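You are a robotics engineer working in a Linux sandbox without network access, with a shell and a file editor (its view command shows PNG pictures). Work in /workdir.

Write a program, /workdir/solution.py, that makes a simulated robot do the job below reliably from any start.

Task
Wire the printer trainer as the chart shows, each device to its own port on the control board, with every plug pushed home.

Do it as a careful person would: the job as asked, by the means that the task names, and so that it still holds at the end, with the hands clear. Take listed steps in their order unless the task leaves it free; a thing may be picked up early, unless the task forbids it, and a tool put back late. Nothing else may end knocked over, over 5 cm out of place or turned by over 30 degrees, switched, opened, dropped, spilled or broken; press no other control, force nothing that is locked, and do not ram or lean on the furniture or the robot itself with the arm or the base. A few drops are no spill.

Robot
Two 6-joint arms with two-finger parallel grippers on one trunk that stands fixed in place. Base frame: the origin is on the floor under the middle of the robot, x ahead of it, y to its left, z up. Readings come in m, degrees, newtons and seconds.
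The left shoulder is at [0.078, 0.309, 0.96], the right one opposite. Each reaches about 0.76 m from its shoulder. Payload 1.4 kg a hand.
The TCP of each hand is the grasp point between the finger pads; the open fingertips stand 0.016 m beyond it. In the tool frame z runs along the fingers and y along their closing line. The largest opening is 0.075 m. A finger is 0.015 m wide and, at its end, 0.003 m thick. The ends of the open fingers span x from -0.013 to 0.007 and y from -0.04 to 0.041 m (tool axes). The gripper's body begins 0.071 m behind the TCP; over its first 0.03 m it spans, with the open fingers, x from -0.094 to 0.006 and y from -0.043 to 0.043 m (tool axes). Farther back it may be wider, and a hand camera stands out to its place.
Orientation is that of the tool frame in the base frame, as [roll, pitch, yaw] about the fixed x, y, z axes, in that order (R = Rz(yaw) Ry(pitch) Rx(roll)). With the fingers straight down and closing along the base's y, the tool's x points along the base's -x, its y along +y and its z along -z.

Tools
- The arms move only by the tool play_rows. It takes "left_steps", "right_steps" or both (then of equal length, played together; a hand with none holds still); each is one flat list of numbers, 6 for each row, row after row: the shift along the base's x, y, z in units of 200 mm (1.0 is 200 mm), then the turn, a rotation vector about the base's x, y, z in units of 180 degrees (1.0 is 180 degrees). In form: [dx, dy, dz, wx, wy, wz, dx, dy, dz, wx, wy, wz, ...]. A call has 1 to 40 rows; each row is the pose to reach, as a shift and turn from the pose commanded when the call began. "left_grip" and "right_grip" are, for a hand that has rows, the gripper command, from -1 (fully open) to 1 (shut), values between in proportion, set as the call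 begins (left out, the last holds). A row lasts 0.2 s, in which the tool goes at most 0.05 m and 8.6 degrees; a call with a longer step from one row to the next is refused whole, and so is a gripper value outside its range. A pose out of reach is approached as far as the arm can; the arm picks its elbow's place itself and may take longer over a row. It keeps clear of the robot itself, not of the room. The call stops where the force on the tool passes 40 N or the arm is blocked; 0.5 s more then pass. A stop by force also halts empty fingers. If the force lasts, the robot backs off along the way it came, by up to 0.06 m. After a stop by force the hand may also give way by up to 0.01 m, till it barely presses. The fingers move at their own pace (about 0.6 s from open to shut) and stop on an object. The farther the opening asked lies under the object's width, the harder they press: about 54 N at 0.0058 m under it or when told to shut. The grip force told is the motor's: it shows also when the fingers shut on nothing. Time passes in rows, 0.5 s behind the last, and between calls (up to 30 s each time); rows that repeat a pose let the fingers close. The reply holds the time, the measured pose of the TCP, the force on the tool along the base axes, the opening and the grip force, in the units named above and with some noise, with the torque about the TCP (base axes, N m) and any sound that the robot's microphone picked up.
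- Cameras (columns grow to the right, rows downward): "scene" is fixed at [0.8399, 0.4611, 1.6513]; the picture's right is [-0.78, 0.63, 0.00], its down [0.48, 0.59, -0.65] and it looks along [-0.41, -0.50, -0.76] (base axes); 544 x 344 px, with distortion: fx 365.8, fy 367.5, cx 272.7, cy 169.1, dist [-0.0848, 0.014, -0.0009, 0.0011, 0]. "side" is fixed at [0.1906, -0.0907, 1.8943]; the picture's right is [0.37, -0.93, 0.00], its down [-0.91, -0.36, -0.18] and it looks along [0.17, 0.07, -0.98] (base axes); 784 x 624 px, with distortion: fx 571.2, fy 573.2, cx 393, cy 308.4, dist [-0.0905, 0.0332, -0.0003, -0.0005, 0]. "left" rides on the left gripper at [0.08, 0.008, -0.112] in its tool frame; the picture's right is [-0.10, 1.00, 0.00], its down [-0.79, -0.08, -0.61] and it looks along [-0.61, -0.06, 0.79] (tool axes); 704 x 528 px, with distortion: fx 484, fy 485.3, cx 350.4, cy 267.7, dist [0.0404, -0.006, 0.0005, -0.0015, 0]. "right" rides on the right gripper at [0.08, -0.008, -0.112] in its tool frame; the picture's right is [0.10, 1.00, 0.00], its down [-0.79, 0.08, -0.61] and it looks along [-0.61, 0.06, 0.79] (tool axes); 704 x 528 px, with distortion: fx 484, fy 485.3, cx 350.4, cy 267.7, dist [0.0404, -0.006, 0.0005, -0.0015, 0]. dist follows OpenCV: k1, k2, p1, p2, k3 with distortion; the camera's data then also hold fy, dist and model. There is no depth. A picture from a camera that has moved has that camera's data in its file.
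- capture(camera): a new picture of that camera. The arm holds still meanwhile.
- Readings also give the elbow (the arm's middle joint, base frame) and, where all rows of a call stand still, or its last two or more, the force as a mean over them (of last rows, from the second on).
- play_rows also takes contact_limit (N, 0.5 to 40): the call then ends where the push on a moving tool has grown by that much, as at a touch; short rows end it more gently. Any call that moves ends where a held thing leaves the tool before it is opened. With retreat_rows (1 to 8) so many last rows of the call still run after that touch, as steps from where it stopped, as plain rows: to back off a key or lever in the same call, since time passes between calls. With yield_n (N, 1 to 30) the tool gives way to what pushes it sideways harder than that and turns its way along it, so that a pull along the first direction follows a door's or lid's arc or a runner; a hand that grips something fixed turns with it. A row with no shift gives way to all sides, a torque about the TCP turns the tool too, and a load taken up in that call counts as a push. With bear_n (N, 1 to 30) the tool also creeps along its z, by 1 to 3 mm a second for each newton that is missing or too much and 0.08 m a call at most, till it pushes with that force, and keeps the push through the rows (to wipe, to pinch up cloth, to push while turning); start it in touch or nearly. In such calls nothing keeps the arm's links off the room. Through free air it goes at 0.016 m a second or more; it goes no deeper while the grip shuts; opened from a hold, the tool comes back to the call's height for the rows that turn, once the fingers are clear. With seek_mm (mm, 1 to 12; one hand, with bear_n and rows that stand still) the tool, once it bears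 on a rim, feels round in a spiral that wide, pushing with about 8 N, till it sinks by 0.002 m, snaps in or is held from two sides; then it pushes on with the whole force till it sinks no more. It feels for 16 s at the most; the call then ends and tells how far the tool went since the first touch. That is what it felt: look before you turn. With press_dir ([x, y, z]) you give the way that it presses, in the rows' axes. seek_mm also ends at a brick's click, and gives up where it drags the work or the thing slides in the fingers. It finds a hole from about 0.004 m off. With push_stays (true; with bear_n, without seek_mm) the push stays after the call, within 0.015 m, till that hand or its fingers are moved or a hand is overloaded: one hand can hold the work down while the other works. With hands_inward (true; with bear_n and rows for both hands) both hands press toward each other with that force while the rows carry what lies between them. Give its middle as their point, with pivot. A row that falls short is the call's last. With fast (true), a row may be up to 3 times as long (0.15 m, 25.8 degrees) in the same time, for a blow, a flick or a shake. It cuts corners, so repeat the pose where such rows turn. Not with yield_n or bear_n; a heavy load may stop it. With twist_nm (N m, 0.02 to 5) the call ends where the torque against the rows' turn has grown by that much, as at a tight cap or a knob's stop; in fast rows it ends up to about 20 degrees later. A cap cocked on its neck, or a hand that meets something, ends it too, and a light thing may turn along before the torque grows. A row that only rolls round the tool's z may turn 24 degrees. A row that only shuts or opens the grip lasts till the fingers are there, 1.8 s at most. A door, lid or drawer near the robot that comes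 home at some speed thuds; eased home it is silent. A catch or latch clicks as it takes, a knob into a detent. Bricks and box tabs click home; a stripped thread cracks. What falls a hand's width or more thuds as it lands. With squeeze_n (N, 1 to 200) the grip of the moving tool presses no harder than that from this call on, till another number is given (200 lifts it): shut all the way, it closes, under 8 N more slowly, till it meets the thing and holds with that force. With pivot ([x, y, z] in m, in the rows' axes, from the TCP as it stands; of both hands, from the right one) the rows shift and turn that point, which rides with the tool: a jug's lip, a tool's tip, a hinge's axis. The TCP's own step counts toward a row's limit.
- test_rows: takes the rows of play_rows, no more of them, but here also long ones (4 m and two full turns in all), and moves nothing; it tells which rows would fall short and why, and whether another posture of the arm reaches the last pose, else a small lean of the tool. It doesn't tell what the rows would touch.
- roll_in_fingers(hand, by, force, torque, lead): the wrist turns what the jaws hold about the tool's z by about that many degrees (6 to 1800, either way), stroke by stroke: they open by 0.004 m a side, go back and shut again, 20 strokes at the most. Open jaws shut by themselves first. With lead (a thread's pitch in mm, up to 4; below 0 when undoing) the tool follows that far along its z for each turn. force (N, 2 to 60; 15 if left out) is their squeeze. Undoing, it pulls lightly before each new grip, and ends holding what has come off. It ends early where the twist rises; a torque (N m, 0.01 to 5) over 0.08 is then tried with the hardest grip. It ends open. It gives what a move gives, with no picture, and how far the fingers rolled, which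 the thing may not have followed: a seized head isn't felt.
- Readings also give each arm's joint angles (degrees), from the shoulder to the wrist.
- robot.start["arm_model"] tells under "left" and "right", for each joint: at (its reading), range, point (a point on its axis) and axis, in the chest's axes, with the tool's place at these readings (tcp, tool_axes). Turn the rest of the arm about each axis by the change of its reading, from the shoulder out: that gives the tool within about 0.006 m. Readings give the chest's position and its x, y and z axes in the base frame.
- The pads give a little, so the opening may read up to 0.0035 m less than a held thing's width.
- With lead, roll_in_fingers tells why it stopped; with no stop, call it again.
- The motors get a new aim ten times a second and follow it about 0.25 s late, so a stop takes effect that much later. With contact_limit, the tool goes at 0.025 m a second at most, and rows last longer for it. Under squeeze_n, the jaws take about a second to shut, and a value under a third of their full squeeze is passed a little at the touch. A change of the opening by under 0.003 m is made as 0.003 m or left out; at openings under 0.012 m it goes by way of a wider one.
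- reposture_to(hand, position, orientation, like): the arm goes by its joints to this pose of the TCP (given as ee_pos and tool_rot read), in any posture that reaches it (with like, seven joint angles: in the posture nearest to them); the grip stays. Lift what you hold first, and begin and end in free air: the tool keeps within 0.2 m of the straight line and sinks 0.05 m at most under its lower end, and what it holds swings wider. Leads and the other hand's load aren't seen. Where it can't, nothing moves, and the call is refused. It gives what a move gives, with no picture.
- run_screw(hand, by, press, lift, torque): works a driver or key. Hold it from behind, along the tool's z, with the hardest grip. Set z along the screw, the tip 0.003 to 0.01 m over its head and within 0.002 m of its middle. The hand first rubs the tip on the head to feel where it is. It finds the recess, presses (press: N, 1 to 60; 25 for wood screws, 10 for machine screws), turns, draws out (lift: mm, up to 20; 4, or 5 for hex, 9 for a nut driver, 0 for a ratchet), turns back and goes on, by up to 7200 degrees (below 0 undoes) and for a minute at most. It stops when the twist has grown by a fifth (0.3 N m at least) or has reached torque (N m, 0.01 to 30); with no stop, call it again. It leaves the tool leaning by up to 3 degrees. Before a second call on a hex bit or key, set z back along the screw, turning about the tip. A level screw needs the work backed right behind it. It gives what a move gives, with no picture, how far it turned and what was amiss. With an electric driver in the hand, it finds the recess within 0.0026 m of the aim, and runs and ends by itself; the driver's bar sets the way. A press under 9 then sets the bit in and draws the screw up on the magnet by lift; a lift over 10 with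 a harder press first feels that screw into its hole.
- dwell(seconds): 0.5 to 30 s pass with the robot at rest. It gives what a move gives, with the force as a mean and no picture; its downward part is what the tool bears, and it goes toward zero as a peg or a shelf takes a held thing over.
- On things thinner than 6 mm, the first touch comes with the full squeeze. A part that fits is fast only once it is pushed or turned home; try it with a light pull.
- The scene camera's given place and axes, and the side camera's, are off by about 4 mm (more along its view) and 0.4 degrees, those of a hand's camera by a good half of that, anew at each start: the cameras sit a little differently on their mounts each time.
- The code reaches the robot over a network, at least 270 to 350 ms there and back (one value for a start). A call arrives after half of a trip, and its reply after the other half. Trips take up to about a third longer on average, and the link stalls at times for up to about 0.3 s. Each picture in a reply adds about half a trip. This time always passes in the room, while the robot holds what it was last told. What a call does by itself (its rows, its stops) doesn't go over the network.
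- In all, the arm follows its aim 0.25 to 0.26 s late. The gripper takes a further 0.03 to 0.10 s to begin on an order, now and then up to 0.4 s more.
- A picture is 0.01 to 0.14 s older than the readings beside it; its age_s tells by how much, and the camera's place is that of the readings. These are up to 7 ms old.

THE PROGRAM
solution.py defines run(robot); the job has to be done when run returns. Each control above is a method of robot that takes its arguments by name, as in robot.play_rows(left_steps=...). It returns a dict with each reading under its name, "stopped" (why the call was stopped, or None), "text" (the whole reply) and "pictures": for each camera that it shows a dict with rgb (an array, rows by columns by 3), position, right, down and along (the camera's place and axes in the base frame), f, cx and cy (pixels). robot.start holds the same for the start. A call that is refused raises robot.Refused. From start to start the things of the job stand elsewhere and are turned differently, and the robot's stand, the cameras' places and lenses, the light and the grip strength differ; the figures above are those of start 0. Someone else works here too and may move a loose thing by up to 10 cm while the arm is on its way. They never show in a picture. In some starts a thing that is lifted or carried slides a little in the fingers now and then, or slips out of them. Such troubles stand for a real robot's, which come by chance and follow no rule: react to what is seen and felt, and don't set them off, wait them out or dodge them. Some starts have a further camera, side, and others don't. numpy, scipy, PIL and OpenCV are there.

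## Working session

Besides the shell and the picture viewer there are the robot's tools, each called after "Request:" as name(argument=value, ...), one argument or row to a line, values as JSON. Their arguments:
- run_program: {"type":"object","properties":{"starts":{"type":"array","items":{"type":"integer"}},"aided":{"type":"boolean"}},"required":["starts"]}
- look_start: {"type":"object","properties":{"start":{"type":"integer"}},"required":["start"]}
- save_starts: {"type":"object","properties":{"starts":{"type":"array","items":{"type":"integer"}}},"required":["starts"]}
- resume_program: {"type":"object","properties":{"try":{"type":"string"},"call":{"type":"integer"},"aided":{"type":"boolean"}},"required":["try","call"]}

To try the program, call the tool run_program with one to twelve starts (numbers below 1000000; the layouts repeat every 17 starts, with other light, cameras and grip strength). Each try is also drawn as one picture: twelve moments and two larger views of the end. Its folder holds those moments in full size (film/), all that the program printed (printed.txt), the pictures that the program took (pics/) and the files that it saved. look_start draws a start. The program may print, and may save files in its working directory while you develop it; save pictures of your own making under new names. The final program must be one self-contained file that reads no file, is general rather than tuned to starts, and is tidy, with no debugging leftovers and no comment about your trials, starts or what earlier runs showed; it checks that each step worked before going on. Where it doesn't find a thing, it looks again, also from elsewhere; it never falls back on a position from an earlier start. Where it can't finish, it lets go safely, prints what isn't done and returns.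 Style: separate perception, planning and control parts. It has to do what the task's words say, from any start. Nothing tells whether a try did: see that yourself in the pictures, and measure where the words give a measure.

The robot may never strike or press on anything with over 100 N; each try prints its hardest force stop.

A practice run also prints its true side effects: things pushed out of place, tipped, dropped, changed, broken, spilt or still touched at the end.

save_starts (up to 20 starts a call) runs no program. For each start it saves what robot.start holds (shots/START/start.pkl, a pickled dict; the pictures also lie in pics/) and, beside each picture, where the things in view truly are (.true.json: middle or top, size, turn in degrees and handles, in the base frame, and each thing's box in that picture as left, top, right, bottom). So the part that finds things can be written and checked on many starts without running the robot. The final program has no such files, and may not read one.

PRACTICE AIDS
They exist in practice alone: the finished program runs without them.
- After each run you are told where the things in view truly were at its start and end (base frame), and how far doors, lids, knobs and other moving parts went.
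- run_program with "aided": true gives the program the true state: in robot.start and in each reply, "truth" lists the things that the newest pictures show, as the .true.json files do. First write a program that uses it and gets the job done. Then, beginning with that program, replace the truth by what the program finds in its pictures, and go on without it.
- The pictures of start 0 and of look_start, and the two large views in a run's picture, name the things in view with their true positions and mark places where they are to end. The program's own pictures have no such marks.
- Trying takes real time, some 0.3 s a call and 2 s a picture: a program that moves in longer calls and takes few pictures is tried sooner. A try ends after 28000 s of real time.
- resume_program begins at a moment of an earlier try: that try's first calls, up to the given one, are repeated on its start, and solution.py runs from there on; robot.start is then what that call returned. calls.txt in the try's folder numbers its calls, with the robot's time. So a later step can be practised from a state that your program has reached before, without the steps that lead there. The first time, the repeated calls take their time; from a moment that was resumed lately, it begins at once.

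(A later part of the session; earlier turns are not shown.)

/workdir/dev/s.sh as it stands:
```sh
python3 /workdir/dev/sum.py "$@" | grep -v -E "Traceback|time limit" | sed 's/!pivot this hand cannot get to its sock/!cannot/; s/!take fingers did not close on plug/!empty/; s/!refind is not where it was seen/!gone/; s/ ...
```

```bash
cd /workdir; cat src/e_planning.py
```

```text
# ====================================================================================== PLANNING
# ---------------------------------------------------------------------------------------- free room

PARTITION = -0.56  # the hands keep left of this y
STAND = np.array([0.14, 0.845])  # the robot's own stand reaches to this x and z of the base frame
HAND_BULK = np.r_[grid(np.linspace(-94, 6, 6), np.linspace(-43, 43, 5), [-71]), grid([-94, 6], [-43, 0, 43], [-101]),
                  grid([64, 96], [-22, 0, 22], [-96, -128]), grid([-100, -44, 12], [-55, 0, 55], [-140, -210])] * MM
PALM, CAMERA = np.array([[[-94, -43, -250], [6, 43, -71]], [[0, -22, -250], [96, 22, -96]]]) * MM
FINGERTIPS, FINGER_SHANKS = np.array([16, 9, 2]) * MM, np.array([-6, -14, -26, -40, -55]) * MM
LOOKING_GAP = 13 * MM  # hides little of a picture and cannot pinch a cable


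def finger_points(gap, heights, count):
    """Points on both faces of both fingers, at these values of the tool's z."""
    thick, back = (np.interp(-heights, -FINGER[:, 0], FINGER[:, k]) for k in (1, 2))
    return np.concatenate([np.c_[FINGER_EDGE + part * (back - FINGER_EDGE), side * (gap / 2 + face * thick), heights]
                           for part, side, face in grid(np.linspace(0, 1, count), [-1, 1], [0, 1])])


class Room:
    """Where one arm can go."""

    def __init__(self, calibration, relief, spare=4 * DEG):
        self.calibration, self.relief = calibration, relief
        self.spare = spare  # of each joint's travel

    def clearance(self, tools, gap):
        """How far the hand could sink from these poses."""
        bulk = carry(tools, HAND_BULK)
        heights = [self.relief.clearance(carry(tools, finger_points(gap, FINGERTIPS, 4)), 2 * MM).min(-1),
                   self.relief.clearance(carry(tools, finger_points(gap, FINGER_SHANKS, 6)), 4 * MM).min(-1) - 2 * MM,
                   self.relief.clearance(bulk, 12 * MM).min(-1) - 10 * MM]
        return np.where(bulk[..., 1].min(-1) > PARTITION, np.min(heights, 0), -1)

    def arm_clear(self, q):
        """Whether the arm's links are clear of the room, and its hand of the robot's stand and shoulder."""
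        kinematics = self.calibration.kinematics
        skeleton = kinematics.skeleton(q)
        hand = carry(kinematics.forward(q), np.r_[HAND_BULK, finger_points(45 * MM, FINGERTIPS[:1], 2)])
        joints = carry(inv(self.calibration.place()), skeleton[..., 1:, :])
        return (((joints[..., 1] > PARTITION + 0.04) & (self.relief.clearance(joints, 0.05) > 0.05)).all(-1)
                & (norm(np.maximum(hand[..., ::2] - STAND, 0), axis=-1).min(-1) > 0.045)
                & (norm(hand - skeleton[..., :1, :], axis=-1).min(-1) > 0.06))

    def strain(self, tools):
        """Cost of tool poses: it grows toward the joints' limits, and is infinite out of reach."""
        q = self.calibration.posture(tools, margin=self.spare)
        reached, q = ~np.isnan(q[..., 0]), np.nan_to_num(q)
        low, high = self.calibration.kinematics.limits
        spare = np.minimum(np.minimum(q - low, high - q).min(-1), (q[..., 2] - 20 * DEG) / 2)
        return np.where(reached & self.arm_clear(q), 1.5 * ramp(spare, 16 * DEG, 3 * DEG) ** 2, np.inf)

    def hidden(self, tools, points):
        """Whether something stands between the hand's camera and each point."""
        ways = unit((tools @ self.calibration.mount())[:, :3, 3] - points)
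        line = points[:, None] + ways[:, None] * np.arange(24, 80, 5)[:, None] * MM
        return self.relief.clearance(line, 4 * MM).min(1) < 0


# ---------------------------------------------------------------------------------------- paths

FREE_HEIGHT, CARRYING_HEIGHT, HANGING_HEIGHT = 0.16, 0.125, 0.33


def tether(frames, anchor):
    """Cost of carrying a plug to these poses while the anchor socket holds its lead's other end."""
    if anchor is None:
        return 0
    bend = 30 * MM
    ends, root = (plug_tail(frame) - bend * frame[..., :3, 2] for frame in (frames, seated(anchor)))
    span = norm(ends - root + (CARRYING_HEIGHT - plug_middle(frames)[..., 2:]) * UP, axis=-1) + 2 * bend
    return np.where(span < CABLE_LENGTH - 15 * MM, 2.5 * ramp(span, CABLE_LENGTH - 65 * MM, CABLE_LENGTH - 15 * MM), np.inf)


def bent(kinematics, q, places):
    """Postures near q with the pinch at these places; the tool tilts only where a joint has no more travel."""
    low, high = kinematics.limits + [[2 * DEG], [-2 * DEG]]
    low[2] = LEAST_ELBOW
    goal, weights = pose(places, kinematics.forward(q)[:, :3, :3]), np.repeat([1, 0.04], 3)
    for _ in range(12):
        miss = offset(goal, kinematics.forward(q) @ pose(PINCH)) * weights
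        slope, free = kinematics.jacobian(q, PINCH) * weights[:, None], np.ones(q.shape, bool)
        for _ in range(2):
            moving = np.swapaxes(slope, 1, 2) * free[..., None]
            step = np.linalg.solve(moving @ np.swapaxes(moving, 1, 2) + 1e-5 * np.eye(6), moving @ miss[..., None])[..., 0]
            free &= ~((q <= low) & (step < 0) | (q >= high) & (step > 0))
        q = np.clip(q + step / np.maximum(abs(step).max(1, keepdims=True) / 0.25, 1), low, high)
    return q


def plan_path(room, start, goal, height, gap):
    """Postures that lead straight up to a height, across, and straight down to the goal."""
    kinematics, trainer = room.calibration.kinematics, room.calibration.place()
    ends = (kinematics.forward(np.array([start, goal])) @ pose(PINCH))[:, :3, 3]
    middle = carry(inv(trainer), ends).mean(0)
    options = []
    for extra, detour in ((0, 0), (0, 0.08), (0.04, 0.04), (0.04, 0.16), (0.1, 0.1), (0.1, 0.24)):
        tops = np.maximum(ends, [-9, -9, TABLE_HEIGHT + height + extra])
        places, progress = [], []
        for end, top, part in zip(ends, tops, (0, 1)):
            count = int(np.ceil((top - end)[2] / 0.022))
            places.append(np.linspace(end, top, count + 1)[1:])
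            progress.append(np.full(count, part))
        count = 1 + int(max(norm(tops[1] - tops[0]) / 0.036, abs(goal - start).max() / 0.11))
        parts = np.arange(1, count + 1) / count
        aside = trainer[:3, :3] @ unit(([-0.3, 0, 0] - middle) * [1, 1, 0]) * detour
        across = tops[0] + np.outer(parts, tops[1] - tops[0]) + np.outer(np.sin(parts * np.pi), aside)
        places = np.r_[places[0], across, places[1][-2::-1]]
        progress = np.r_[progress[0], parts, progress[1][1:]]
        path = bent(kinematics, start + np.outer(progress, goal - start), places)
        crossing = path[(progress > 0) & (progress < 1)]
        free = (room.clearance(room.calibration.tool(crossing), gap) * room.arm_clear(crossing)).min() if count > 1 else 1
        options.append((free, path))
        if free > 0.03:
            break
    free, path = max(options, key=lambda option: option[0])
    if free <= 0:
        raise Setback('there is no clear way for the hand')
    return np.r_[path[abs(path - goal).max(1) > 0.3 * DEG], [goal]]


# ---------------------------------------------------------------------------------------- views

VIEWPOINTS = grid(np.arange(-0.2, 0.21, 0.05), np.arange(-0.45, 0.46, 0.05), [0.14, 0.19],
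                  np.arange(-120, 121, 30) * DEG, np.array([-35, -12, 8, 28]) * DEG)


def plan_view(room, blank, spots, earlier, posture, facing=UP):
    """The posture whose picture tells most of the spots that the earlier ones have not; also its worth.

    blank is a view of this arm's camera, with the fingers masked; the spots are best seen from where they are facing.
    """
    tools = pose(VIEWPOINTS[:, :3], hand_turn(*VIEWPOINTS[:, 3:].T))
    tools = tools[norm(VIEWPOINTS[:, :2] - np.median(spots[:, :2], 0), axis=1) < 0.4]
    tools = tools[room.strain(tools) < 1]
    tools = tools[room.clearance(tools, LOOKING_GAP) > 0.045]
    if not len(tools):
        return None, 0.0
    cameras = tools @ room.calibration.mount()
    middle = cv2.erode(packed(blank.clear), np.ones((41, 41), np.uint8))
    toward = cameras[:, None, :3, 3] - spots
    ways = unit(toward)
    worth = sample(middle, blank.pixels(carry(inv(cameras), spots))) * (0.25 / norm(toward, axis=-1)) ** 1.3
    worth *= ramp(ways @ facing, 0.2, 0.8)
    for reach in (15 * MM, 35 * MM):
        worth *= np.where(room.relief.clearance(spots + reach * ways) > 0, 1, 0.3)
    for sight in earlier:
        angle = np.arccos(np.clip((ways * unit(sight.eye - spots)).sum(-1), -1, 1))
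        worth *= np.where(sight.shows(spots), 0.8 * ramp(angle, 3 * DEG, 45 * DEG), 1)
    landmarks = np.array([socket.mouth for pair in make_connections() for socket in pair] + list(corners(*PLATE)[1::2]))
    shown = sample(middle, blank.pixels(carry(inv(cameras), landmarks))).sum(1)
    postures = room.calibration.posture(tools)
    worth = worth.mean(1) * (0.6 + 0.4 * ramp(shown, 0, 4)) * np.exp(-0.08 * abs(postures - posture).max(1))
    return postures[worth.argmax()], worth.max()


def draw_spots(places, weights, count=100):
    """Places drawn evenly by their weights."""
    total = np.cumsum(weights)
    return places[np.searchsorted(total, (np.arange(count) + 0.5) / count * total[-1])]


# ---------------------------------------------------------------------------------------- seats

SEATING_ANGLES, SEATING_RANGE = np.array([15, 21, 28, 37]) * DEG, np.array([3, 36]) * DEG
SEATING_COSTS = np.array([0.3, 0, 0.5, 1.5])


def pinched(colour, angle, sideways, bend=0):
    """A hold as it is aimed for."""
    return Hold(colour, PINCH + 4.5 * MM * about(1, angle)[:, 2], angle, sideways, bend=bend * (not sideways))


def bends_away(hold, tools):
    """Whether the held plug's lead bends away from the robot; its free end then does not stay on the bare table."""
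    return hold.bend * tools[..., 0, 1] > 0


class Entry:
    """How a held plug goes into its seat corner first, which finds the hole from millimetres away."""

    def __init__(self, hold, seat):
        upright = shifted(seat @ inv(hold.frame()), NOSE_LENGTH * UP)
        ahead = unit(upright[:3, 0] * [1, 1, 0]) * (-1 if hold.angle > 5 * DEG else 1)
        aside = np.cross(UP, ahead)
        self.ways = ways = np.array([ahead, aside * np.sign(aside @ [-1, -0.1, 0])])  # to that corner of the hole
        halves = abs(ways @ seat[:3, :3]) @ nose_box(hold.colour)[1]
        corner = pose(seat[:3, 3] + halves @ ways)
        tilts = np.outer(np.linspace(1, 0, 7), np.arcsin(0.9 * MM / halves) @ np.cross(UP, ways))
        self.tools = corner @ pose(turn=rotation(tilts)) @ inv(corner) @ upright  # as it is stood up on the corner
        self.corner = (inv(upright) @ corner)[:3, 3]  # in the tool frame
        self.landing = shifted(self.tools[0], -np.minimum(halves + 0.3 * MM, 4.5 * MM) @ ways)


def plan_seat(room, hold, sockets, start, shunned=()):
    """The best way to push a held plug into one of the sockets: (cost, socket, the plug's pose there)."""
    options = list(itertools.product(sockets, (np.pi / 2, -np.pi / 2)))
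    seats = np.array([seated(*option) for option in options])
    tools = seats @ inv(hold.frame())
    landings = np.array([Entry(hold, seat).landing for seat in seats])
    costs = room.strain(tools) + room.strain(shifted(landings, 0.025 * UP)) + 12 * norm(seats[:, :3, 3] - start, axis=1)
    costs += np.where(np.minimum(*room.clearance(np.array([tools, landings]), hold.width())) > 0, 0, np.inf)
    costs += 0.8 * room.hidden(landings, seats[:, :3, 3]) + 4 * bends_away(hold, tools)
    costs += [0.7 * sum(np.allclose(seat, other) for other in shunned) for seat in seats]
    return costs.min(), options[costs.argmin()][0], seats[costs.argmin()]


def plan_sweep(room, hold, seat, count):
    """Two tool poses between which the held plug's nose brushes over a mouth; the way differs with the count."""
    upright = shifted(seat @ inv(hold.frame()), (NOSE_LENGTH + 1.5 * MM) * UP)
    ways = level(np.roll([0, 90, 180, 270, 45, 225, 135, 315], -count) * DEG)
    ends = shifted(np.broadcast_to(upright, (2, 8, 4, 4)), np.array([-ways, ways]) * 17 * MM)
    usable = (np.isfinite(room.strain(ends)) & (room.clearance(ends, hold.width()) > 0)).all(0)
    return ends[:, usable.argmax()] if usable.any() else None


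def plan_tipping(room, hold, sockets, start):
    """To which angle a held plug had best be tipped: (cost of seating it then, socket, angle)."""
    plans = [plan_seat(room, hold.turned(angle), sockets, start) for angle in SEATING_ANGLES]
    costs = np.array([plan[0] for plan in plans]) + SEATING_COSTS
    best = costs.argmin()
    return costs[best] + np.minimum(costs[:3] - min(costs[best], 99), 1.5).mean(), plans[best][1], SEATING_ANGLES[best]


# ---------------------------------------------------------------------------------------- pivots

@dataclass
class Wall:
    """A spot on an upright face of the trainer, to push a plug's lip against; fields may hold many."""
    spot: np.ndarray
    normal: np.ndarray
    slide: np.ndarray  # how far the lip may go above and below the spot
    heading: np.ndarray  # of the hand
    stoop: np.ndarray  # how far the hand may lean toward the wall

    def __getitem__(self, index):
        return Wall(*(field[index] for field in vars(self).values()))

    def lean(self, start, angle):
        """The hand's lean when a plug has been tipped from one angle to another: first it stands up, then the hand."""
        return np.maximum(-np.clip(start - 42 * DEG, 0, self.stoop), np.minimum(26 * DEG - angle, 10 * DEG))

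    def against(self, hold, angle):
        """Tool poses with the lip of the held plug, swivelled to an angle, on the spot."""
        return pose(self.spot, hand_turn(self.heading, self.lean(hold.angle, angle))) @ pose(-hold.lip(angle))

    def apart(self, tool, hold, angle):
        return (carry(tool, hold.lip(np.atleast_1d(angle))) - self.spot) @ self.normal


def make_walls():
    motors = [MOTOR + device.mouth * [0, 1, 0] for _, device in make_connections() if device.colour == 'black']
    rows = []
    for box, slide in [(PLATE, 2.5 * MM), (BOARD, 2 * MM)] + [(motor, 4 * MM) for motor in motors]:
        (near, right, _), (far, left, top) = box
        xs, ys = (np.linspace(low + 14 * MM, high - 14 * MM, round((high - low) / (20 * MM)))
                  for low, high in ((near, far), (right, left)))
        rows += [grid(x, y, [top - 2.4 * slide], [way], [slide], np.array([-15, 0, 15]) * DEG, np.array([24, 35]) * DEG)
                 for x, y, way in ((xs, [left], np.pi / 2), (xs, [right], -np.pi / 2), ([far], ys, 0), ([near], ys, np.pi))]
    rows = np.vstack(rows)
    rows = rows[norm(rows[:, :3] - SWITCH.mean(0), axis=1) > 48 * MM]
    return Wall(rows[:, :3], level(rows[:, 3]), rows[:, 4], rows[:, 3] + rows[:, 5], rows[:, 6])


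WALLS = make_walls()


def plan_pivot(room, hold, angle, start, socket, anchor, crowding, bias):
    """The best spot for tipping a held plug to an angle on its way to a socket: (cost, wall)."""
    ways, lip = level(WALLS.heading), hold.lip(hold.angle)
    first, last = (shifted(WALLS.against(hold, stage), ways * back) for stage, back in ((hold.angle, 7 * MM), (angle, 1 * MM)))
< truncated lines 274-289 >
...--------------------------------------------------- grasps

def relaying_cost(plug, sockets):
    """Cost of having to bring a plug elsewhere and take it anew."""
    return 6 + 12 * min(norm(socket.mouth - plug.middle()) for socket in sockets)


@dataclass
class Grasp:
    tool: np.ndarray
    hold: Hold
    opening: float
    cost: float
    by_cable: bool

    def above(self, height):
        """The tool's pose before it, drawn back as steeply as the fingers' plane allows."""
        return shifted(self.tool, height * unit(UP - self.tool[2, 1] * self.tool[:3, 1]))


class Outlook:
    """What it will cost one arm to get a plug into one of the sockets, by how it has taken hold of it."""
    ANGLES = np.array([15, 23, 31]) * DEG

    def __init__(self, room, plug, sockets, anchor):
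        start = plug.middle()
        self.relaying = relaying_cost(plug, sockets)
        self.direct, self.pivoted = {}, {}
        for sideways in (False, True):
            seats = [plan_seat(room, pinched(plug.colour, angle, sideways, plug.bend), sockets, start) for angle in self.ANGLES]
            self.direct[sideways] = np.array([seat[0] for seat in seats]) + [0.8, 0.5, 0.8]
            hold = pinched(plug.colour, 75 * DEG, sideways, plug.bend)
            cost, socket, angle = plan_tipping(room, hold, sockets, start)
            more, _ = plan_pivot(room, hold, angle, start, socket, anchor, lambda points: 0 * points[..., 0], lambda tools: 0)
            self.pivoted[sideways] = cost + 0.3 + 0.7 * more

    def cost(self, angle, sideways):
        nearest = abs(angle[:, None] - self.ANGLES).argmin(1)
        direct = np.where(sideways, self.direct[True][nearest], self.direct[False][nearest])
        pivoted = np.where(sideways, self.pivoted[True], self.pivoted[False]) + 2.5 * ramp(angle, 78 * DEG, 100 * DEG)
        costs = np.select([angle < 12 * DEG, angle < 33 * DEG, angle < 100 * DEG], [np.inf, direct, pivoted], np.inf)
        return np.minimum(costs, self.relaying + ramp(abs(abs(angle) - 75 * DEG), 15 * DEG, 75 * DEG))


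def hand_turns(frame):
    """Ways of holding the hand over a long thing with this pose; also their leans and rolls."""
    flat = frame[:3, 2] if abs(frame[2, 2]) < 0.85 else frame[:3, 0]
    lattice = grid(bearing(flat) + np.arange(0, 360, 12) * DEG, np.arange(-35, 36, 10) * DEG, np.arange(-30, 31, 15) * DEG)
    return hand_turn(*lattice.T), lattice[:, 1], lattice[:, 2]


def brushing(tools, gap, course):
    """How surely the hand, coming down to these poses, would push a plug away by its cable (0 to 1)."""
    points = (course[:, None] - np.arange(0, 0.05, 0.008)[:, None] * UP).reshape(-1, 3)
    local = carry(inv(tools), points)
    x, y, z = np.moveaxis(local, -1, 0)
    thick, back = (np.interp(-z, -FINGER[:, 0], FINGER[:, k]) for k in (1, 2))
    across = abs(y) - gap / 2
    depths = [np.min([FINGER[0, 0] - z, FINGER_EDGE - x, x - back, across, thick - across], 0) + 2 * MM]
    depths += [np.minimum(local - low, high - local).min(-1) + 8 * MM for low, high in (PALM, CAMERA)]
    touch = ramp(np.max(depths, 0), -3 * MM, 3 * MM) * (1 + ramp(np.max(depths[1:], 0), 10 * MM, 50 * MM))
    return (touch.reshape(len(tools), len(course), -1).max(2) * np.exp(-np.arange(len(course)) * Trail.STEP / 0.3)).max(1)


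def plan_grasp(room, plug, course, outlook, crowding, bias, cable=None):
    """The best grasp of a plug by its body, or by the stretch of its cable with the given pose; else None.

    bias(tools) adds costs of the caller's own.
    """
    frame = plug.frame if cable is None else cable
    turns, leans, rolls = hand_turns(frame)
    axes = np.swapaxes(turns, 1, 2) @ frame[:3, :3]
    skew, faces = np.arcsin(np.minimum(abs(axes[:, 1, 2]), 1)), abs(axes[:, 1, :2])
    angle, sideways = np.arctan2(axes[:, 0, 2], axes[:, 2, 2]), faces[:, 0] > faces[:, 1]
    # A plug that is twisted till the fingers meet it across its diagonal jams there.
    diagonal = np.arctan2(PLUG_THICKNESS, plug_width(plug.colour))
    twist = np.arctan2(faces.min(1), faces.max(1)) / np.where(sideways, np.pi / 2 - diagonal, diagonal) * (cable is None)
    if cable is None:
        middle, width, depth = plug.middle(), plug_width(plug.colour), 7.5 * MM
        tools = pose(middle, turns) @ pose(-PINCH - 4.5 * MM * about(1, angle)[..., 2])
        costs = outlook.cost(angle, sideways) + 0.5 * sideways
    else:
        width, depth = 2 * CABLE_RADIUS, 6.5 * MM
        tools = pose(cable[:3, 3], turns) @ pose([2 * MM, 0, -6 * MM])
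        costs = outlook.relaying + 1.5 + 30 * norm(cable[:3, 3] - plug.middle()) + ramp(abs(abs(angle) - 80 * DEG), 0, 60 * DEG)
    costs = costs + (skew / (20 * DEG)) ** 2 + (twist / 0.5) ** 2 + abs(rolls) + 0.3 * abs(leans - 15 * DEG)
    usable = np.flatnonzero((skew < 27 * DEG) & (twist < 0.75))
    costs[usable] += room.strain(tools[usable])
    usable = usable[np.isfinite(costs[usable])]
    grasps = []
    spans = abs(axes[usable, 1]) @ [PLUG_THICKNESS, width, BODY_LENGTH / 2] if cable is None else width
    for opening in width + np.array([24, 16, 9]) * MM if len(usable) else ():
        extra = 2 * ramp((opening - spans) / 2, 10 * MM, 1 * MM) ** 2
        lift = np.maximum(1 * MM - np.minimum(*(room.clearance(tools[usable], gap) for gap in (opening, width + 3 * MM))), 0)
        lifted = shifted(tools[usable], lift[:, None] * UP)
        swept = np.concatenate([finger_points(gap, FINGERTIPS, 3) for gap in np.linspace(opening, width + 6 * MM, 3)])
        total = (costs[usable] + extra + np.where(lift < depth, 1.5 * ramp(lift, depth - 4 * MM, depth), np.inf)
                 + room.strain(shifted(lifted, [0, 0, 0.035])) + 4 * crowding(carry(lifted, swept)).mean(1) + bias(lifted)
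                 + 2.5 * brushing(lifted, opening, course))
        best, index = total.argmin(), usable[total.argmin()]
        hold = replace(pinched(plug.colour, angle[index], bool(sideways[index]), plug.bend),
                       middle=carry(inv(lifted[best]), [plug.middle()])[0] * [1, 0, 1])
        grasps.append(Grasp(lifted[best], hold, opening, total[best], cable is not None))
    return min((grasp for grasp in grasps if np.isfinite(grasp.cost)), key=lambda grasp: grasp.cost, default=None)


def plan_unplugging(room, socket, bias):
    """The best grasp of a seated plug; the room is to be without that plug."""
    grasps = []
    for sideways, (angle, extra) in itertools.product((False, True), zip(SEATING_ANGLES, SEATING_COSTS)):
        hold = pinched(socket.colour, angle, sideways)
        cost, _, seat = plan_seat(room, hold, [socket], socket.mouth)
        tool = seat @ inv(hold.frame())
        grasps.append(Grasp(tool, hold, hold.width() + 14 * MM, cost + extra + sideways + np.sum(bias(tool[None])), False))
    return min(grasps, key=lambda grasp: grasp.cost)


def cable_stretches(course):
    """Poses of stretches of a cable near its plug, with z toward the plug."""
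    if len(course) < 18:
        return []
    ways = unit(course[:-2] - course[2:])
    return pose(course[1:-1], plug_turn(bearing(ways), np.arcsin(-ways[:, 2])))[[1, 3, 5, 8, 11, 15]]


@dataclass
class Rake:
    """Tool poses along which the shut fingertips draw a cable, and so its plug, toward open ground."""
    tools: np.ndarray
    push: float  # on the ground
    cost: float


def plan_rake(room, course, bias):
    """The best way to rake a plug by the course of its cable; else None."""
    index, direction, length, *turns = grid(np.arange(3, 13, 3), np.arange(0, 360, 30) * DEG, [0.05, 0.09], np.arange(-120, 121, 30) * DEG,
                                            np.array([-35, -15, 10]) * DEG, np.array([-25, 0, 25]) * DEG).T
    index, ways = index.astype(int), level(direction)
    points, along = course[index], unit(course[index + 1] - course[index - 1])
    tools = pose(points - 17 * MM * ways - 12 * MM * UP, hand_turn(*turns)) @ pose([1.5 * MM, 0, -FINGER[0, 0]])
    goal = [-0.05, 0.25 * np.sign(course[0, 1]), 0]
    costs = (2 * (ways * along).sum(1) ** 2 + 0.05 * index + 0.5 * abs(turns[2]) + bias(tools)
             + 15 * (norm(points + length[:, None] * ways - goal, axis=1) - norm(points - goal, axis=1) + 0.09))
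    costs += room.strain(shifted(tools, 12 * MM * UP))
    usable = np.argsort(costs)[:min(np.isfinite(costs).sum(), 1200)]
    if not len(usable):
        return None
    strokes = np.linspace(0, 1, 9)[:, None, None] * (length[:, None] * ways)[usable]
    tools = shifted(np.broadcast_to(tools[usable], (9, len(usable), 4, 4)), strokes)
    lift = np.maximum(-room.clearance(tools, 0).min(0), 0)
    tools = shifted(tools, lift[:, None] * UP)
    depth = points[usable, 2] - carry(tools[0], finger_points(0, FINGERTIPS[:1], 2))[..., 2].min(1)
    costs = costs[usable] + room.strain(tools[-1]) + np.where(depth > 0.5 * MM, 0, np.inf)
    best = costs.argmin()
    return Rake(tools[:, best], 3.0 * (depth[best] < 6 * MM), costs[best]) if np.isfinite(costs[best]) else None


# ---------------------------------------------------------------------------------------- places to set a plug down

def plan_touch(room, hold, tool, anchor, crowding, bias):
    """The tool's pose, turned as it is, with the held plug's nose on a bare flat spot nearby; also the spot's height."""
    tip = carry(tool, [hold.tip()])[0]
    spots = grid(np.arange(-0.2, 0.15, 0.008), np.arange(-0.32, 0.32, 0.008), [0])
    spots[:, 2] = -room.relief.clearance(spots)
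    rings = spots[:, None] + np.concatenate([level(np.arange(8) * np.pi / 4) * radius for radius in (6 * MM, 14 * MM)])
    bare = (abs(room.relief.clearance(rings)).max(1) < 1 * MM) & (~within(spots, PLATE) | (spots[:, 0] < 0))
    spots, rings = spots[bare], rings[bare]
    tools = shifted(pose(spots - tip) @ tool, 1 * MM * UP)
    fingers = carry(tools, finger_points(hold.width(), FINGERTIPS, 4))[..., 2].min(1) - spots[:, 2]
    costs = room.strain(tools) + 12 * norm(spots - tip, axis=1) + 5 * crowding(rings + 2 * MM * UP).mean(1) + bias(tools)
    costs += tether(tools @ hold.frame(), anchor) + np.where(room.clearance(tools, hold.width()) > fingers - 1 * MM, 0, np.inf)
    if not np.isfinite(costs).any():
        raise Setback('there is no bare spot to gauge the plug on')
    return tools[costs.argmin()], spots[costs.argmin(), 2]


def taking_cost(takers, spots, directions):
    """How hard it is for the best of the takers (rooms) to grasp plugs that lie on the spots, noses toward the directions."""
    headings = directions + np.pi + np.array([[-20], [0], [20]]) * DEG
    grasps = pose(spots + 2 * MM * UP, hand_turn(headings, 5 * DEG)) @ pose(-PINCH)
    costs = [np.minimum(taker.strain(grasps) + 9 * (taker.clearance(grasps, 32 * MM) < -2 * MM), 1.5).sum(0) for taker in takers]
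    return 2 * np.min(costs, 0) if takers else 0


def plan_rest(room, hold, start, takers, sockets, anchor, crowding, bias):
    """The tool's pose for laying a held plug where one of the takers (rooms) can grasp it well; else None."""
    spots = grid(np.arange(-0.172, 0.17, 0.02), np.arange(-0.38, 0.39, 0.02), [0])
    floors = -room.relief.clearance(spots)
    flat = (-room.relief.clearance(spots, 16 * MM) < floors + 1 * MM) & (floors < BOARD[1, 2] + 1 * MM)
    spots = spots + (floors + PLUG_THICKNESS / 2 + 1 * MM)[:, None] * UP
    costs = (6 * norm(spots - start, axis=1) + 6 * np.min([norm(spots - socket.mouth, axis=1) for socket in sockets], 0)
             + 4 * crowding(spots[:, None] + grid(*[np.arange(-24, 25, 8)] * 2, [-4]) * MM).mean(1)
             + 2.5 * ramp(spots[:, 0], -0.12, -0.18) + 1.5 * ~within(spots, PLATE, 15 * MM) * within(spots, PLATE))
    index, directions = grid(np.flatnonzero(flat), np.arange(0, 360, 20) * DEG).T
    spots, costs, ways = spots[index.astype(int)], costs[index.astype(int)], level(directions)
    if anchor is None:
        loop = spots[:, None] + grid([-0.1, -0.17], [-0.045, 0.045], [0]) @ np.swapaxes(about(2, directions), 1, 2)
        costs += (3 * ~within(loop, TABLE) + 0.8 * within(loop, PLATE) + 3 * (room.relief.clearance(loop, 0.02) < -0.07)).sum(1)
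    else:
        costs += 1 - (ways * unit(spots - anchor.mouth)).sum(1)
    lean = np.clip(np.sign(hold.angle) * np.pi / 2 - hold.angle, -35 * DEG, 25 * DEG)
    tools = pose(spots, hand_turn(directions + np.pi * (hold.angle > 0), lean)) @ pose(-hold.middle)
    costs += room.strain(tools) + bias(tools) + tether(tools @ hold.frame(), anchor)
    usable = np.argsort(costs)[:min(np.isfinite(costs).sum(), 3500)]
    if not len(usable):
        return None
    tools, spots, directions = tools[usable], spots[usable], directions[usable]
    solid = Plug(hold.colour, hold.frame()).solid()
    lift = 1 * MM - np.minimum(room.clearance(tools, 28 * MM), room.relief.clearance(carry(tools, solid)).min(1))
    costs = costs[usable] + 150 * np.maximum(lift, 0)
    costs += taking_cost(takers, spots, directions)
    return shifted(tools[costs.argmin()], max(lift[costs.argmin()], 0) * UP)


def plan_layout(room, goal, takers, device, used, crowding):
    """How to bring a plug near a posture so that its lead's other end comes to lie before the trainer.

    Gives postures from high up, where that end hangs free, down to over the goal; also the spot for that end.
    """
    kinematics, calibration, tool = room.calibration.kinematics, room.calibration, room.calibration.tool(goal)
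    pinch, asides = carry(tool, [PINCH])[0], np.array([-60, -20, 20, 60]) * MM
    spots = grid(np.array([-175, -190, -155]) * MM, pinch[1] + asides, [7 * MM])
    asides = spots[:, 1] - pinch[1]
    # The hanging end keeps to the side where the cable leaves the fingers, and trails the hand as it lands.
    tops = spots * [1, 1, 0] + [-0.013, 0, HANGING_HEIGHT] + np.outer(0.3 * asides, [0, 1, 0]) - 0.05 * unit(np.cross(tool[:3, 1], UP))
    places = np.linspace(tops, pinch + 45 * MM * UP, 10).reshape(-1, 3)
    paths = start = np.tile(goal, (len(places), 1))
    for _ in range(2):
        misses = places - carry(calibration.tool(paths), [PINCH])[:, 0]
        paths = bent(kinematics, start, carry(kinematics.forward(paths), [PINCH])[:, 0] + misses @ calibration.place()[:3, :3].T)
    paths = paths.reshape(10, -1, 6)
    tools = calibration.tool(paths)
    costs = (taking_cost(takers, spots, np.pi - np.sign(asides) * 65 * DEG) + (abs(asides) < 0.03) + 30 * abs(spots[:, 0] + 0.175)
             + 8 * norm(spots - device.mouth, axis=1) + 30 * norm(carry(tools[0], [PINCH])[:, 0] - tops, axis=1)
             + 3 * crowding(spots[:, None] + grid(*[np.arange(-24, 25, 8)] * 2, [-3]) * MM).mean(1)
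             + 2 * (room.relief.clearance(spots, 12 * MM) < 0) + sum(2 * ramp(norm(spots - spot, axis=1), 0.045, 0) for spot in used))
    costs += np.where((room.arm_clear(paths) & (room.clearance(tools, LOOKING_GAP) > 0)).all(0), 0, np.inf)
    if not np.isfinite(costs).any():
        raise Setback('the lead cannot be laid out')
    return paths[:, costs.argmin()], spots[costs.argmin()]
```

```bash
cd /workdir; sh dev/s.sh 036_36 | cut -c1-220 | tail -45; sh dev/s.sh 036_38 | cut -c1-220 | tail -40
```

```text
 chk0
36 pX+ v2 R[-108 278 7] c3 t73 Pl74>10 g10 LO54 e =pX
99 XM v2 R[-167 102 10] c6 t65 Pl69> STOP STOP lay
132 XM v3 R[-176 238 12] c7 t61s Pt68s>19s g17 e =XM
189 pY+ v2 R[-27 292 6] c5 t81 Pl83>88 Pl89>96 Pt98>-6 g-6 !overtipped lay
272 pY+ v3 R[36 213 15] c5 t79s Pt95s>14s g12 LO16? e =pY
337 YM v3 R UNPLUG POP@355 LO143? e =pY
375 YM v5 R[-154 63 12] c10 t63s Pt70s>16s g15 e =YM
437 pZ+ v5 R[-136 -236 7] c6 t74 Pl76>14 g14 LO24 e =pE
506 EXTRUDER v2 R[-154 -26 12] c8 t53 Pt51>20 g19 e =EXTRUDER
560 pZ v2 R[-41 -281 7] c14 t90 CABLE !empty
576 pZ v2 R[-40 -280 7] c14 t-65 CABLE !empty
590 pZ v2 R[-64 -280 6] c14 t-56 CABLE !empty
603 pZ v2 R[-64 -280 6] c14 t-54 CABLE lay
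624 pZ v2 R[-58 -260 6] c9 t76 Pl77>18 g17 LO103 e =pZ
682 ZM v4 R UNPLUG POP@700 LO-18? E! g19 e =pZ
733 ZM v5 R[-84 66 32] c8 t91s Pt99s>20s g19 Pt72s>93s Pt72s>18s g16 e =ZM
846 pSTOP v7 L[-163 144 6] c14 t96 CABLE lay
881 pSTOP v3 L[-112 182 20] c13 t82 CABLE lay
903 pSTOP v3 L[-63 184 19] c12 t-83 CABLE lay
929 pSTOP v3 R[3 201 18] c8 t90 Pl91>51 P g-0 !overtipped lay
993 pSTOP v3 R[-29 226 13] c6 t53 P g50l52>46 P g45l46>26 g28 LO-105away e =pSTOP
1073 END STOP v2 R[-176 -77 9] c8 t74s Pt75> STOP lay
1107 END STOP v3 R UNPLUG POP@1123 lay
1132 pSTOP v3 R[-45 -166 19] c4 t72s Pl73s>27s g27 LO-103? E! g27 e STOP STOP g42 Pl27s>27s g26 Pl26s>27s g29 Pl28s>24s g22 P !cannot lay
1292 pSTOP v4 R[30 -146 22] c12 t-52 CABLE !empty
1312 pSTOP v3 R[29 -146 22] c13 RAKE
1324 pSTOP v3 R[30 -146 23] c12 RAKE
1336 pSTOP v3 R[29 -146 22] c12 RAKE
1348 pSTOP v3 R[30 -146 22] c12 RAKE
1360 pSTOP v3 R[30 -146 22] c14 RAKE
1372 pSTOP v3 R[29 -146 22] c12 t-39s CABLE !empty
1386 pSTOP v3 R[30 -146 22] c12 t55 CABLE !empty
1401 pSTOP v3 R[28 -146 22] c14 RAKE
1413 pSTOP v3 R[29 -146 22] c12 RAKE
1425 pSTOP v3 R[29 -146 22] c14 RAKE
1438 pSTOP v3 R[30 -146 22] c12 RAKE
1450 pSTOP v3 R[30 -146 22] c12 RAKE
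1462 pSTOP v4 R[29 -146 22] c11 t72 CABLE !empty
1479 pSTOP v3 R[30 -146 22] c12 t-53 CABLE !empty
1495 pSTOP v3 R[29 -146 22] c16 t109 CABLE !empty
1510 pSTOP v3 R[30 -146 22] c12 t-59 CABLE !empty
1524 pSTOP v3 R[29 -146 21] c12 RAKE
1536 pSTOP v3 R[30 -146 22] c13 RAKE
1543 3609 end, cpu 309 real 4301 mem 314
## 036_start38
 chk0
36 pX+ v2 R[-125 224 7] c2 t74 Pl78>12 g11 LO63 e =pX
96 XM v2 R[-172 105 11] c7 t64 Pl64>8 !gauge could not be gauged lay
153 XM v2 R[-57 182 25] c5 t69s Pt91s>26s g24 e =XM
206 pY+ v2 R[-93 290 7] c6 t84 Pl85>16 g15 LO-19 e e STOP =pZ
299 ZM v2 R[-181 -16 11] c6 t58 Pt62>23 g22 e STOP =ZM
354 pY+ v6 R[-25 -236 6] c4 t74 Pl76>17 g16 LO58 E! g16 e g14 sw e sw e g14 sw e sw e =pE
557 EXTRUDER v2 R[-155 37 10] c6 t60 Pt62>28 g27 e e =EXTRUDER
632 pY v2 R[-115 -252 7] c6 t73 Pl77>18 g17 LO17 e =pY
693 YM v2 R[-172 37 8] c6 t75 Pl74>25 g24 e =YM
750 pSTOP v3 R[11 290 6] c9 t84 Pl86>20 g18 LO-93 g9 e g39 !gauge is too deep in fingers lay
861 pSTOP v3 R[-112 -214 13] c4 t73 Pl75>28 g27 LO22 e =pSTOP
921 END STOP v2 R[-154 -86 11] c9 t77s Pt78s>17s g16 e =END STOP
976 pFAN v3 R[78 -221 5] c6 t84 Pl80>11 g10 LO-15away e =pFAN
1037 FAN v2 R[-147 -53 12] c7 t58s Pl62s>25s g26 E! !sit lay
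1097 FAN v2 R[-76 -167 21] c8 t78 Pl84>28 g26 e =FAN
1156 pHEAT v3 L[83 248 6] c11 t-64 lay
1185 pHEAT v3 R[-11 184 19] c7 t80 Pl89>16 g14 LO-60 e =pHEAT
1248 HEATER v2 R[-150 -36 11] c8 t71s Pl77s>23s g18 e =HEATER chk13
1311 pE v7 R UNPLUG POP@1337 P !cannot lay
1346 pE v3 R[0 135 25] c8 t73s !turned
1360 pE v3 R[-1 136 23] c11 t-81 CABLE lay
1385 pE v3 R[-17 140 23] c9 t91 !turned
1395 pE v2 R[-12 141 25] c9 t86 Pl73>112 P !cannot lay
1434 pE v2 R[-91 181 29] c8 t75 P !cannot lay
1460 pE v2 L[-56 177 23] c9 t-58 lay
1488 pE
1495 3232 end, cpu 192 real 4302 mem 324
```

```bash
cd /workdir; cat src/f_control.py src/d_cables.py
```

```text
# ======================================================================================= CONTROL

STIFFNESS = np.array([80, 80, 80, 10, 10, 10.0])  # N m / rad
GEAR_SAG = np.array([0.05, 0.05, 0.03, 0.45, 0.45, 0.45]) * DEG  # per N m; the readings do not show it
FRICTION_LAG = np.array([0.35, 1.55, 0.9, 0.75, 0.95, 0.87]) * DEG
WRIST_LEVER, WRIST_RATE = 0.22, 190.0  # m from the fingertips; N / m there
FULL_OPENING = 75 * MM


class Arm:
    """One arm, moved along joint paths with its friction and softness allowed for."""

    def __init__(self, robot, hand):
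        self.robot, self.hand = robot, hand
        self.kinematics = Kinematics(robot.start, hand)
        self.heard = ''
        self.read(robot.start)
        self.command, self.adrift = self.q.copy(), True  # adrift: the robot's own command may differ from it
        self.lag = np.array([-FRICTION_LAG, FRICTION_LAG])
        self.blank = View(robot.start['pictures'][hand])
        self.mount = inv(self.kinematics.forward(self.q)) @ self.blank.pose
        self.blank.mask_hand(self.mount, LOOKING_GAP)
        self.calibration = None
        self.whites = []
        self.correction = np.zeros(6)

    def read(self, reply):
        turn = Rotation.from_euler('xyz', reply[self.hand + '_tool_rot'], degrees=True).as_matrix()
        joints = self.kinematics.posture(reply[self.hand + '_joint angles'])
        solved = self.kinematics.inverse(pose(reply[self.hand + '_ee_pos'], turn))
        self.q = (joints + solved) / 2 if abs(solved - joints).max() < 0.3 * DEG else joints
        self.gap = reply[self.hand + '_finger_gap']
        self.force = np.array(reply[self.hand + '_ft_force'])
        self.heard += str(reply.get('heard', ''))

    def driven(self):
        return np.clip((self.command - self.q) / (0.6 * FRICTION_LAG), -1, 1)

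    def sagged(self):
        """The joints' readings less what the gears give under the hand's push."""
        lead = self.command - self.q
        return self.q - GEAR_SAG * STIFFNESS * (lead - np.clip(lead, *self.lag))

    def tool(self):
        return nudged(self.calibration.tool(self.sagged(), self.driven()), self.correction)

    def posture(self, tool):
        q = self.calibration.posture(nudged(tool, -self.correction), margin=0)
        if np.isnan(q).any():
            raise Setback('a pose is out of reach')
        return q

    def capture(self):
        reply = self.robot.capture(camera=self.hand)
        self.heard += str(reply.get('heard', ''))
        view = View(reply['pictures'][self.hand])
        self.q = self.kinematics.inverse(view.pose @ inv(self.mount))
        return view

    def look(self, scene, hold=None):
        """Takes a picture, learns from it where the hand truly is, and gives its evidence."""
        view, mount = self.capture(), self.calibration.mount()
        view.mask_hand(mount, self.gap)
        clear = view.clear
        if hold is not None:
            view.clear = clear & ~view.outline([Plug(hold.colour, hold.frame()).solid()], mount, 10)
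        view.registered = self.calibration.update(view, self.sagged(), self.driven(), TrainerEdges(scene))
        view.clear, view.tool = clear, view.pose @ inv(self.calibration.mount())
        self.correction = offset(view.tool, self.calibration.tool(self.sagged(), self.driven()))
        white = plate_white(view) if view.registered else None
        if white is not None:
            self.whites.append(white)
        return Evidence(view, np.median(self.whites, 0) if self.whites else np.percentile(view.rgb, 95, (0, 1)), scene)

    def play(self, commands, opening=None, hold=0, **options):
        """Sends joint commands as rows."""
        low, high = self.kinematics.limits
        rows = [self.command]
        for goal in np.clip(np.reshape(commands, (-1, 6)), low + 0.3 * DEG, high - 0.3 * DEG):
            step = offset(*self.kinematics.forward(np.array([goal, rows[-1]])))
            count = 1 + int(max(norm(step[:3]) / 0.046, norm(step[3:]) / 0.14, abs(goal - rows[-1]).max() / 0.2))
            rows += list(np.linspace(rows[-1], goal, count + 1)[1:])
        rows = np.array(rows[1:] + rows[-1:] * hold)
        if opening is not None:
            options[self.hand + '_grip'] = float(np.clip(1 - 2 * opening / FULL_OPENING, -1, 1))
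        for part in np.array_split(rows, (len(rows) - 1) // 40 + 1):
            steps = offset(self.kinematics.forward(part), self.kinematics.forward(self.command))
            options[self.hand + '_steps'] = (steps / np.repeat([0.2, np.pi], 3)).ravel().tolist()
            reply = self.robot.play_rows(**options)
            self.read(reply)
            self.command = part[-1]
            if reply['stopped'] or any('out of reach' in key for key in reply):
                self.command, self.adrift = self.q.copy(), True
                raise Setback(f'the {self.hand} arm was stopped')

    def with_lag(self, path):
        """Commands that lead each joint by its friction, and the way each joint ends up moving."""
        commands, at, way = [], self.q, np.zeros(6)
        for q in path:
            moves = abs(q - at) > 0.12 * DEG
            way, at = np.where(moves, np.sign(q - at), way), np.where(moves, q, at)
            commands.append(at + np.where(way > 0, self.lag[1], self.lag[0]) * abs(way))
        return np.array(commands), way

    def follow(self, path, hold=2, **options):
        """Moves along joint postures through free air, and notes the lag that each joint showed."""
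        start = self.q
        commands, way = self.with_lag(path)
        self.play(commands, hold=hold, **options)
        lag = self.command - self.q
        if hold and abs(lag).max() > 7 * DEG:
            self.command, self.adrift = self.q.copy(), True
            self.restate()
            raise Setback(f'the {self.hand} arm is held back')
        if self.adrift:
            return self.restate()
        for j in np.flatnonzero((hold > 0) & (way != 0) & (abs(self.q - start) > 0.4 * DEG)):
            self.lag[int(way[j] > 0), j] = way[j] * np.clip(way[j] * lag[j], 0.4 * FRICTION_LAG[j], 1.8 * FRICTION_LAG[j])

    def restate(self):
        """Gives the robot the command as a pose, where rows only ever tell changes."""
        tool = self.kinematics.forward(self.command)
        try:
            self.read(self.robot.reposture_to(
                hand=self.hand, position=tool[:3, 3].tolist(), like=self.kinematics.readings(self.command).tolist(),
                orientation=Rotation.from_matrix(tool[:3, :3]).as_euler('xyz', degrees=True).tolist()))
            self.adrift = False
        except self.robot.Refused:
            pass  # it is tried again after the next move

    def travel(self, relief, goal, height, **options):
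        """Moves over everything to a posture or a tool pose; friction alone can stop a move, so it tries twice."""
        self.correction = np.zeros(6)
        goal, room = goal if goal.ndim == 1 else self.posture(goal), Room(self.calibration, relief)
        with suppress(Setback):
            return self.follow(plan_path(room, self.q, goal, height, self.gap), **options)
        self.follow(plan_path(room, self.q, goal, height, self.gap), **options)

    def line(self, goal, step=8 * MM, **options):
        """Moves the tool straight to a pose, by this much a row."""
        start = self.tool()
        change = offset(goal, start)
        count = 1 + int(max(norm(change[:3]) / step, norm(change[3:]) / (6 * step)))
        self.follow(self.posture(nudged(start, np.outer(np.arange(1, count + 1) / count, change))), **options)

    def rise(self, by, step=8 * MM, **options):
        """Lifts the hand straight up, however it has to tilt for that."""
        count = 1 + int(by / step)
        start = (self.kinematics.forward(self.q) @ pose(PINCH))[:3, 3]
        places = start + np.outer(np.arange(1, count + 1) / count, by * UP)
        self.follow(bent(self.kinematics, np.tile(self.q, (count, 1)), places), **options)

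    def relax(self):
        """Takes the lead out of the command, so that no joint creeps on."""
        self.play(self.q + 0.3 * np.clip(self.command - self.q, -FRICTION_LAG, FRICTION_LAG))

    def landing(self, point, place):
        """Turns of the shoulder and the two wrist joints that bring a point of the tool to a place."""
        q = self.q.copy()
        for _ in range(3):
            at = carry(nudged(self.calibration.tool(q, self.driven()), self.correction), [point])[0]
            q[[1, 3, 4]] += np.linalg.solve(self.kinematics.jacobian(q, point)[:3, [1, 3, 4]], place - at)
        return q - self.q

    def line_up(self, point, place, tolerance, tries):
        """Trims the wrist until a dip of the shoulder alone lands a point of the tool on a place.

        The big joints stick and jump by millimetres; the wrist's short levers make finer steps.
        """
        for _ in range(tries):
            change = self.landing(point, place) * [0, 0, 0, 1, 1, 0]
            change *= abs(change) * WRIST_LEVER > tolerance
            if not change.any():
                break
            way, goal = np.sign(change), self.q + change
            lead = np.where(way > 0, self.lag[1], self.lag[0]) * abs(way)
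            rest = np.where(way != 0, goal + 0.4 * lead, self.command)
            self.play([np.where(way != 0, goal + lead, rest)] * 4 + [rest])
            for j in np.flatnonzero(way):
                self.lag[int(way[j] > 0), j] += 0.6 * np.clip(goal[j] - self.q[j], -0.3 * DEG, 0.3 * DEG)

    def lower(self, point, place, tolerance, tries, dips=1, beyond=0.0):
        """Brings a point of the tool exactly down on a place a few millimetres below it."""
        self.line_up(point, place, tolerance, tries)
        command = self.command.copy()
        command[1] = self.q[1] + self.lag[1, 1]
        for _ in range(dips):
            dip = self.landing(point, place)[1] + beyond
            if dip < 0.15 * DEG:
                break
            command[1] += dip
            self.play(np.linspace(self.command, command, 4)[1:], hold=2)

    def leads(self, q, point, forces):
        """How far the command must lead postures for a point of the tool to push with these forces."""
        forces = np.asarray(forces) @ self.calibration.place()[:3, :3].T
        return (forces[..., None, :] @ self.kinematics.jacobian(q, point)[..., :3, :])[..., 0, :] * (1 / STIFFNESS + GEAR_SAG)

    def shove(self, tools, point, forces):
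        """Moves through tool poses while a point of the tool pushes with a force, or one for each."""
        postures, sag = self.posture(tools), self.q - self.sagged()
        self.play(self.with_lag(postures + sag)[0] - sag + self.leads(postures, point, forces), hold=2)

    def sink(self, by):
        """Aims straight down by this much; tells whether something bore the hand well short of that."""
        tools = shifted(np.tile(self.tool(), (6, 1, 1)), np.outer(np.arange(1, 7) / 6, -by * UP))
        self.shove(tools, PINCH, 0 * UP)
        return self.tool()[2, 3] - tools[-1, 2, 3] > 6 * MM

    def unload(self):
        """Stops pushing."""
        with suppress(Setback):
            self.play(self.q)

    def jaws(self, opening, squeeze=200, hold=3):
        self.play([], opening=opening, hold=hold, squeeze_n=squeeze)

    def press(self, q, point, forces):
        """Makes a point of the tool push with one force after the other, from where it was at posture q.

        The shoulder keeps the point down where the other joints, in giving way, would lift it.
        """
        leads, climbs = self.leads(q, point, forces), self.kinematics.jacobian(q, point)[2]
        rises = (leads - np.clip(leads, *self.lag) * [1, 0, 1, 1, 1, 1]) @ climbs
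        leads[:, 1] += self.lag[1, 1] - np.maximum(rises + 3.5 * MM, 0) / climbs[1]
        self.play(q + leads, hold=1)

    def hears(self, sound):
        """Whether the sound has been heard since it was last asked for."""
        heard, self.heard = sound in self.heard, self.heard.replace(sound, '')
        return heard


# ---------------------------------------------------------------------------------------- cables

class Trail:
    """The likely courses of a cable from a plug's tail, followed step by step through the pictures."""
    STEP = 8 * MM

    def __init__(self, frame, colour, sights, relief, length, width=300):
        generator = np.random.default_rng(0)
        self.points, self.ways = [plug_tail(frame)[None]], [-frame[None, :3, 2]]
        self.scores, self.parents = [np.zeros(1)], [np.zeros(1, int)]
        for _ in range(round(length / self.STEP)):
            parents = np.resize(np.arange(len(self.points[-1])), 14 * width)
            bends = generator.normal(0, 0.22, (len(parents), 3))
            before = self.ways[-1][parents]
            ways = unit(before + np.cross(bends, before))
            both = self.points[-1][parents, None] + ways[:, None] * [[self.STEP / 2], [self.STEP]]
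            votes = np.array([sight.read(colour, sight.local(both))[..., 0].mean(1) for sight in sights])
            height = relief.clearance(both[:, 1])
            scores = (self.scores[-1][parents] + (0.25 * votes + 0.5 * np.minimum(votes, 0)).sum(0)
                      - 3 * (1 - (ways * before).sum(1)) - ramp(height, 0, -6 * MM) - 0.04 * ramp(height, 4 * MM, 10 * MM))
            order = np.argsort(-scores)
            cells = np.c_[np.round(both[order, 1] / (3 * MM)), np.round(ways[order] * 2)] @ 512.0 ** np.arange(6)
            kept = order[np.sort(np.unique(cells, return_index=True)[1])[:width]]
            for history, new in zip((self.points, self.ways, self.scores, self.parents), (both[:, 1], ways, scores, parents)):
                history.append(new[kept])

    def course(self, step=-1, index=0):
        points = []
        for i in range(step % len(self.points), -1, -1):
            points.append(self.points[i][index])
            index = self.parents[i][index]
        return np.array(points[::-1])

    def joined(self, other):
        """The best course of a lead's length that runs from this plug to the other: its score and points."""
        best, course, count = -np.inf, None, round(CABLE_LENGTH / self.STEP)
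        for i in range(2, len(self.points), 3):
            for j in range(max(count - i - 3, 0), min(count - i + 4, len(other.points))):
                apart = cdist(self.points[i], other.points[j], 'sqeuclidean') / (5 * MM) ** 2
                scores = (self.scores[i][:, None] + other.scores[j] - apart - 4 * (1 + self.ways[i] @ other.ways[j].T)
                          - 0.5 * (i + j - count) ** 2)
                if scores.max() > best:
                    a, b = np.unravel_index(scores.argmax(), scores.shape)
                    best, course = scores.max(), np.r_[self.course(i, a), other.course(j, b)[-2::-1]]
        return best, course


def crowding(sights, points):
    """How surely a cable or plug is at each point (0 to 1): all the pictures that show the point must agree."""
    worst, count = np.ones(points.shape[:-1]), np.zeros(points.shape[:-1])
    for sight in sights:
        pixels = sight.view.project(points)
        shown = sample(sight.view.clear, pixels) > 0.5
        worst = np.minimum(worst, np.where(shown, sample(sight.clutter(), pixels), 1))
        count += shown
    return worst * np.minimum(count, 2) ** 2 / 4


def abreast(plug, other):
    """Whether two plugs lie side by side on the table, as the ends of an untouched lead do."""
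    apart = other.middle() - plug.middle()
    return (20 * MM < norm(apart) < 60 * MM and abs(apart @ plug.frame[:3, 2]) < 20 * MM
            and plug.frame[:3, 2] @ other.frame[:3, 2] > 0.85 and max(plug.middle()[2], other.middle()[2]) < 14 * MM)


def lead_bend(plug, others, course):
    """On which side of a plug's nose its lead bends back: 1 is right, -1 is left."""
    ends = [other.middle() for other in others if other.colour == plug.colour and abreast(plug, other)] + [course[-1]]
    return np.sign((ends[0] - plug.middle()) @ np.cross(plug.frame[:3, 2], UP))


def mate_odds(socket, plugs, before, sights, relief):
    """Log odds of each loose plug being the other end of the lead in the socket.

    Its cable should run to the socket and to no other plug.  It should lie where that end was left, and
    not where a plug lay before.
    """
    root = Trail(seated(socket), socket.colour, sights, relief, 0.25)
    trails = [Trail(plug.frame, plug.colour, sights, relief, 0.25) for plug in plugs]
    odds = []
    for plug, trail in zip(plugs, trails):
        link = root.joined(trail)[0]
        rival = max([trail.joined(other)[0] for other in trails if other is not trail], default=0)
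        paired = max(ramp(rival, 0, 12), any(abreast(plug, other) for other in plugs))
        odds.append(8 * ramp(link, -8, 8) - 5 * paired - 2 * ramp(norm(plug.middle() - socket.mouth), 0.16, 0.26))
        plug.why = (max(link, -99), paired)
        if socket.free_end is not None:
            moved = min([norm(plug.middle() - other.middle()) for other in before], default=1)
            odds[-1] += 6 * ramp(moved, 4 * MM, 20 * MM) + 4 * ramp(norm(plug.middle() - socket.free_end), 0.12, 0.04) - 4
            plug.why += (moved * 1e3, norm(plug.middle() - socket.free_end) * 1e3, odds[-1])
    return np.array(odds)
```

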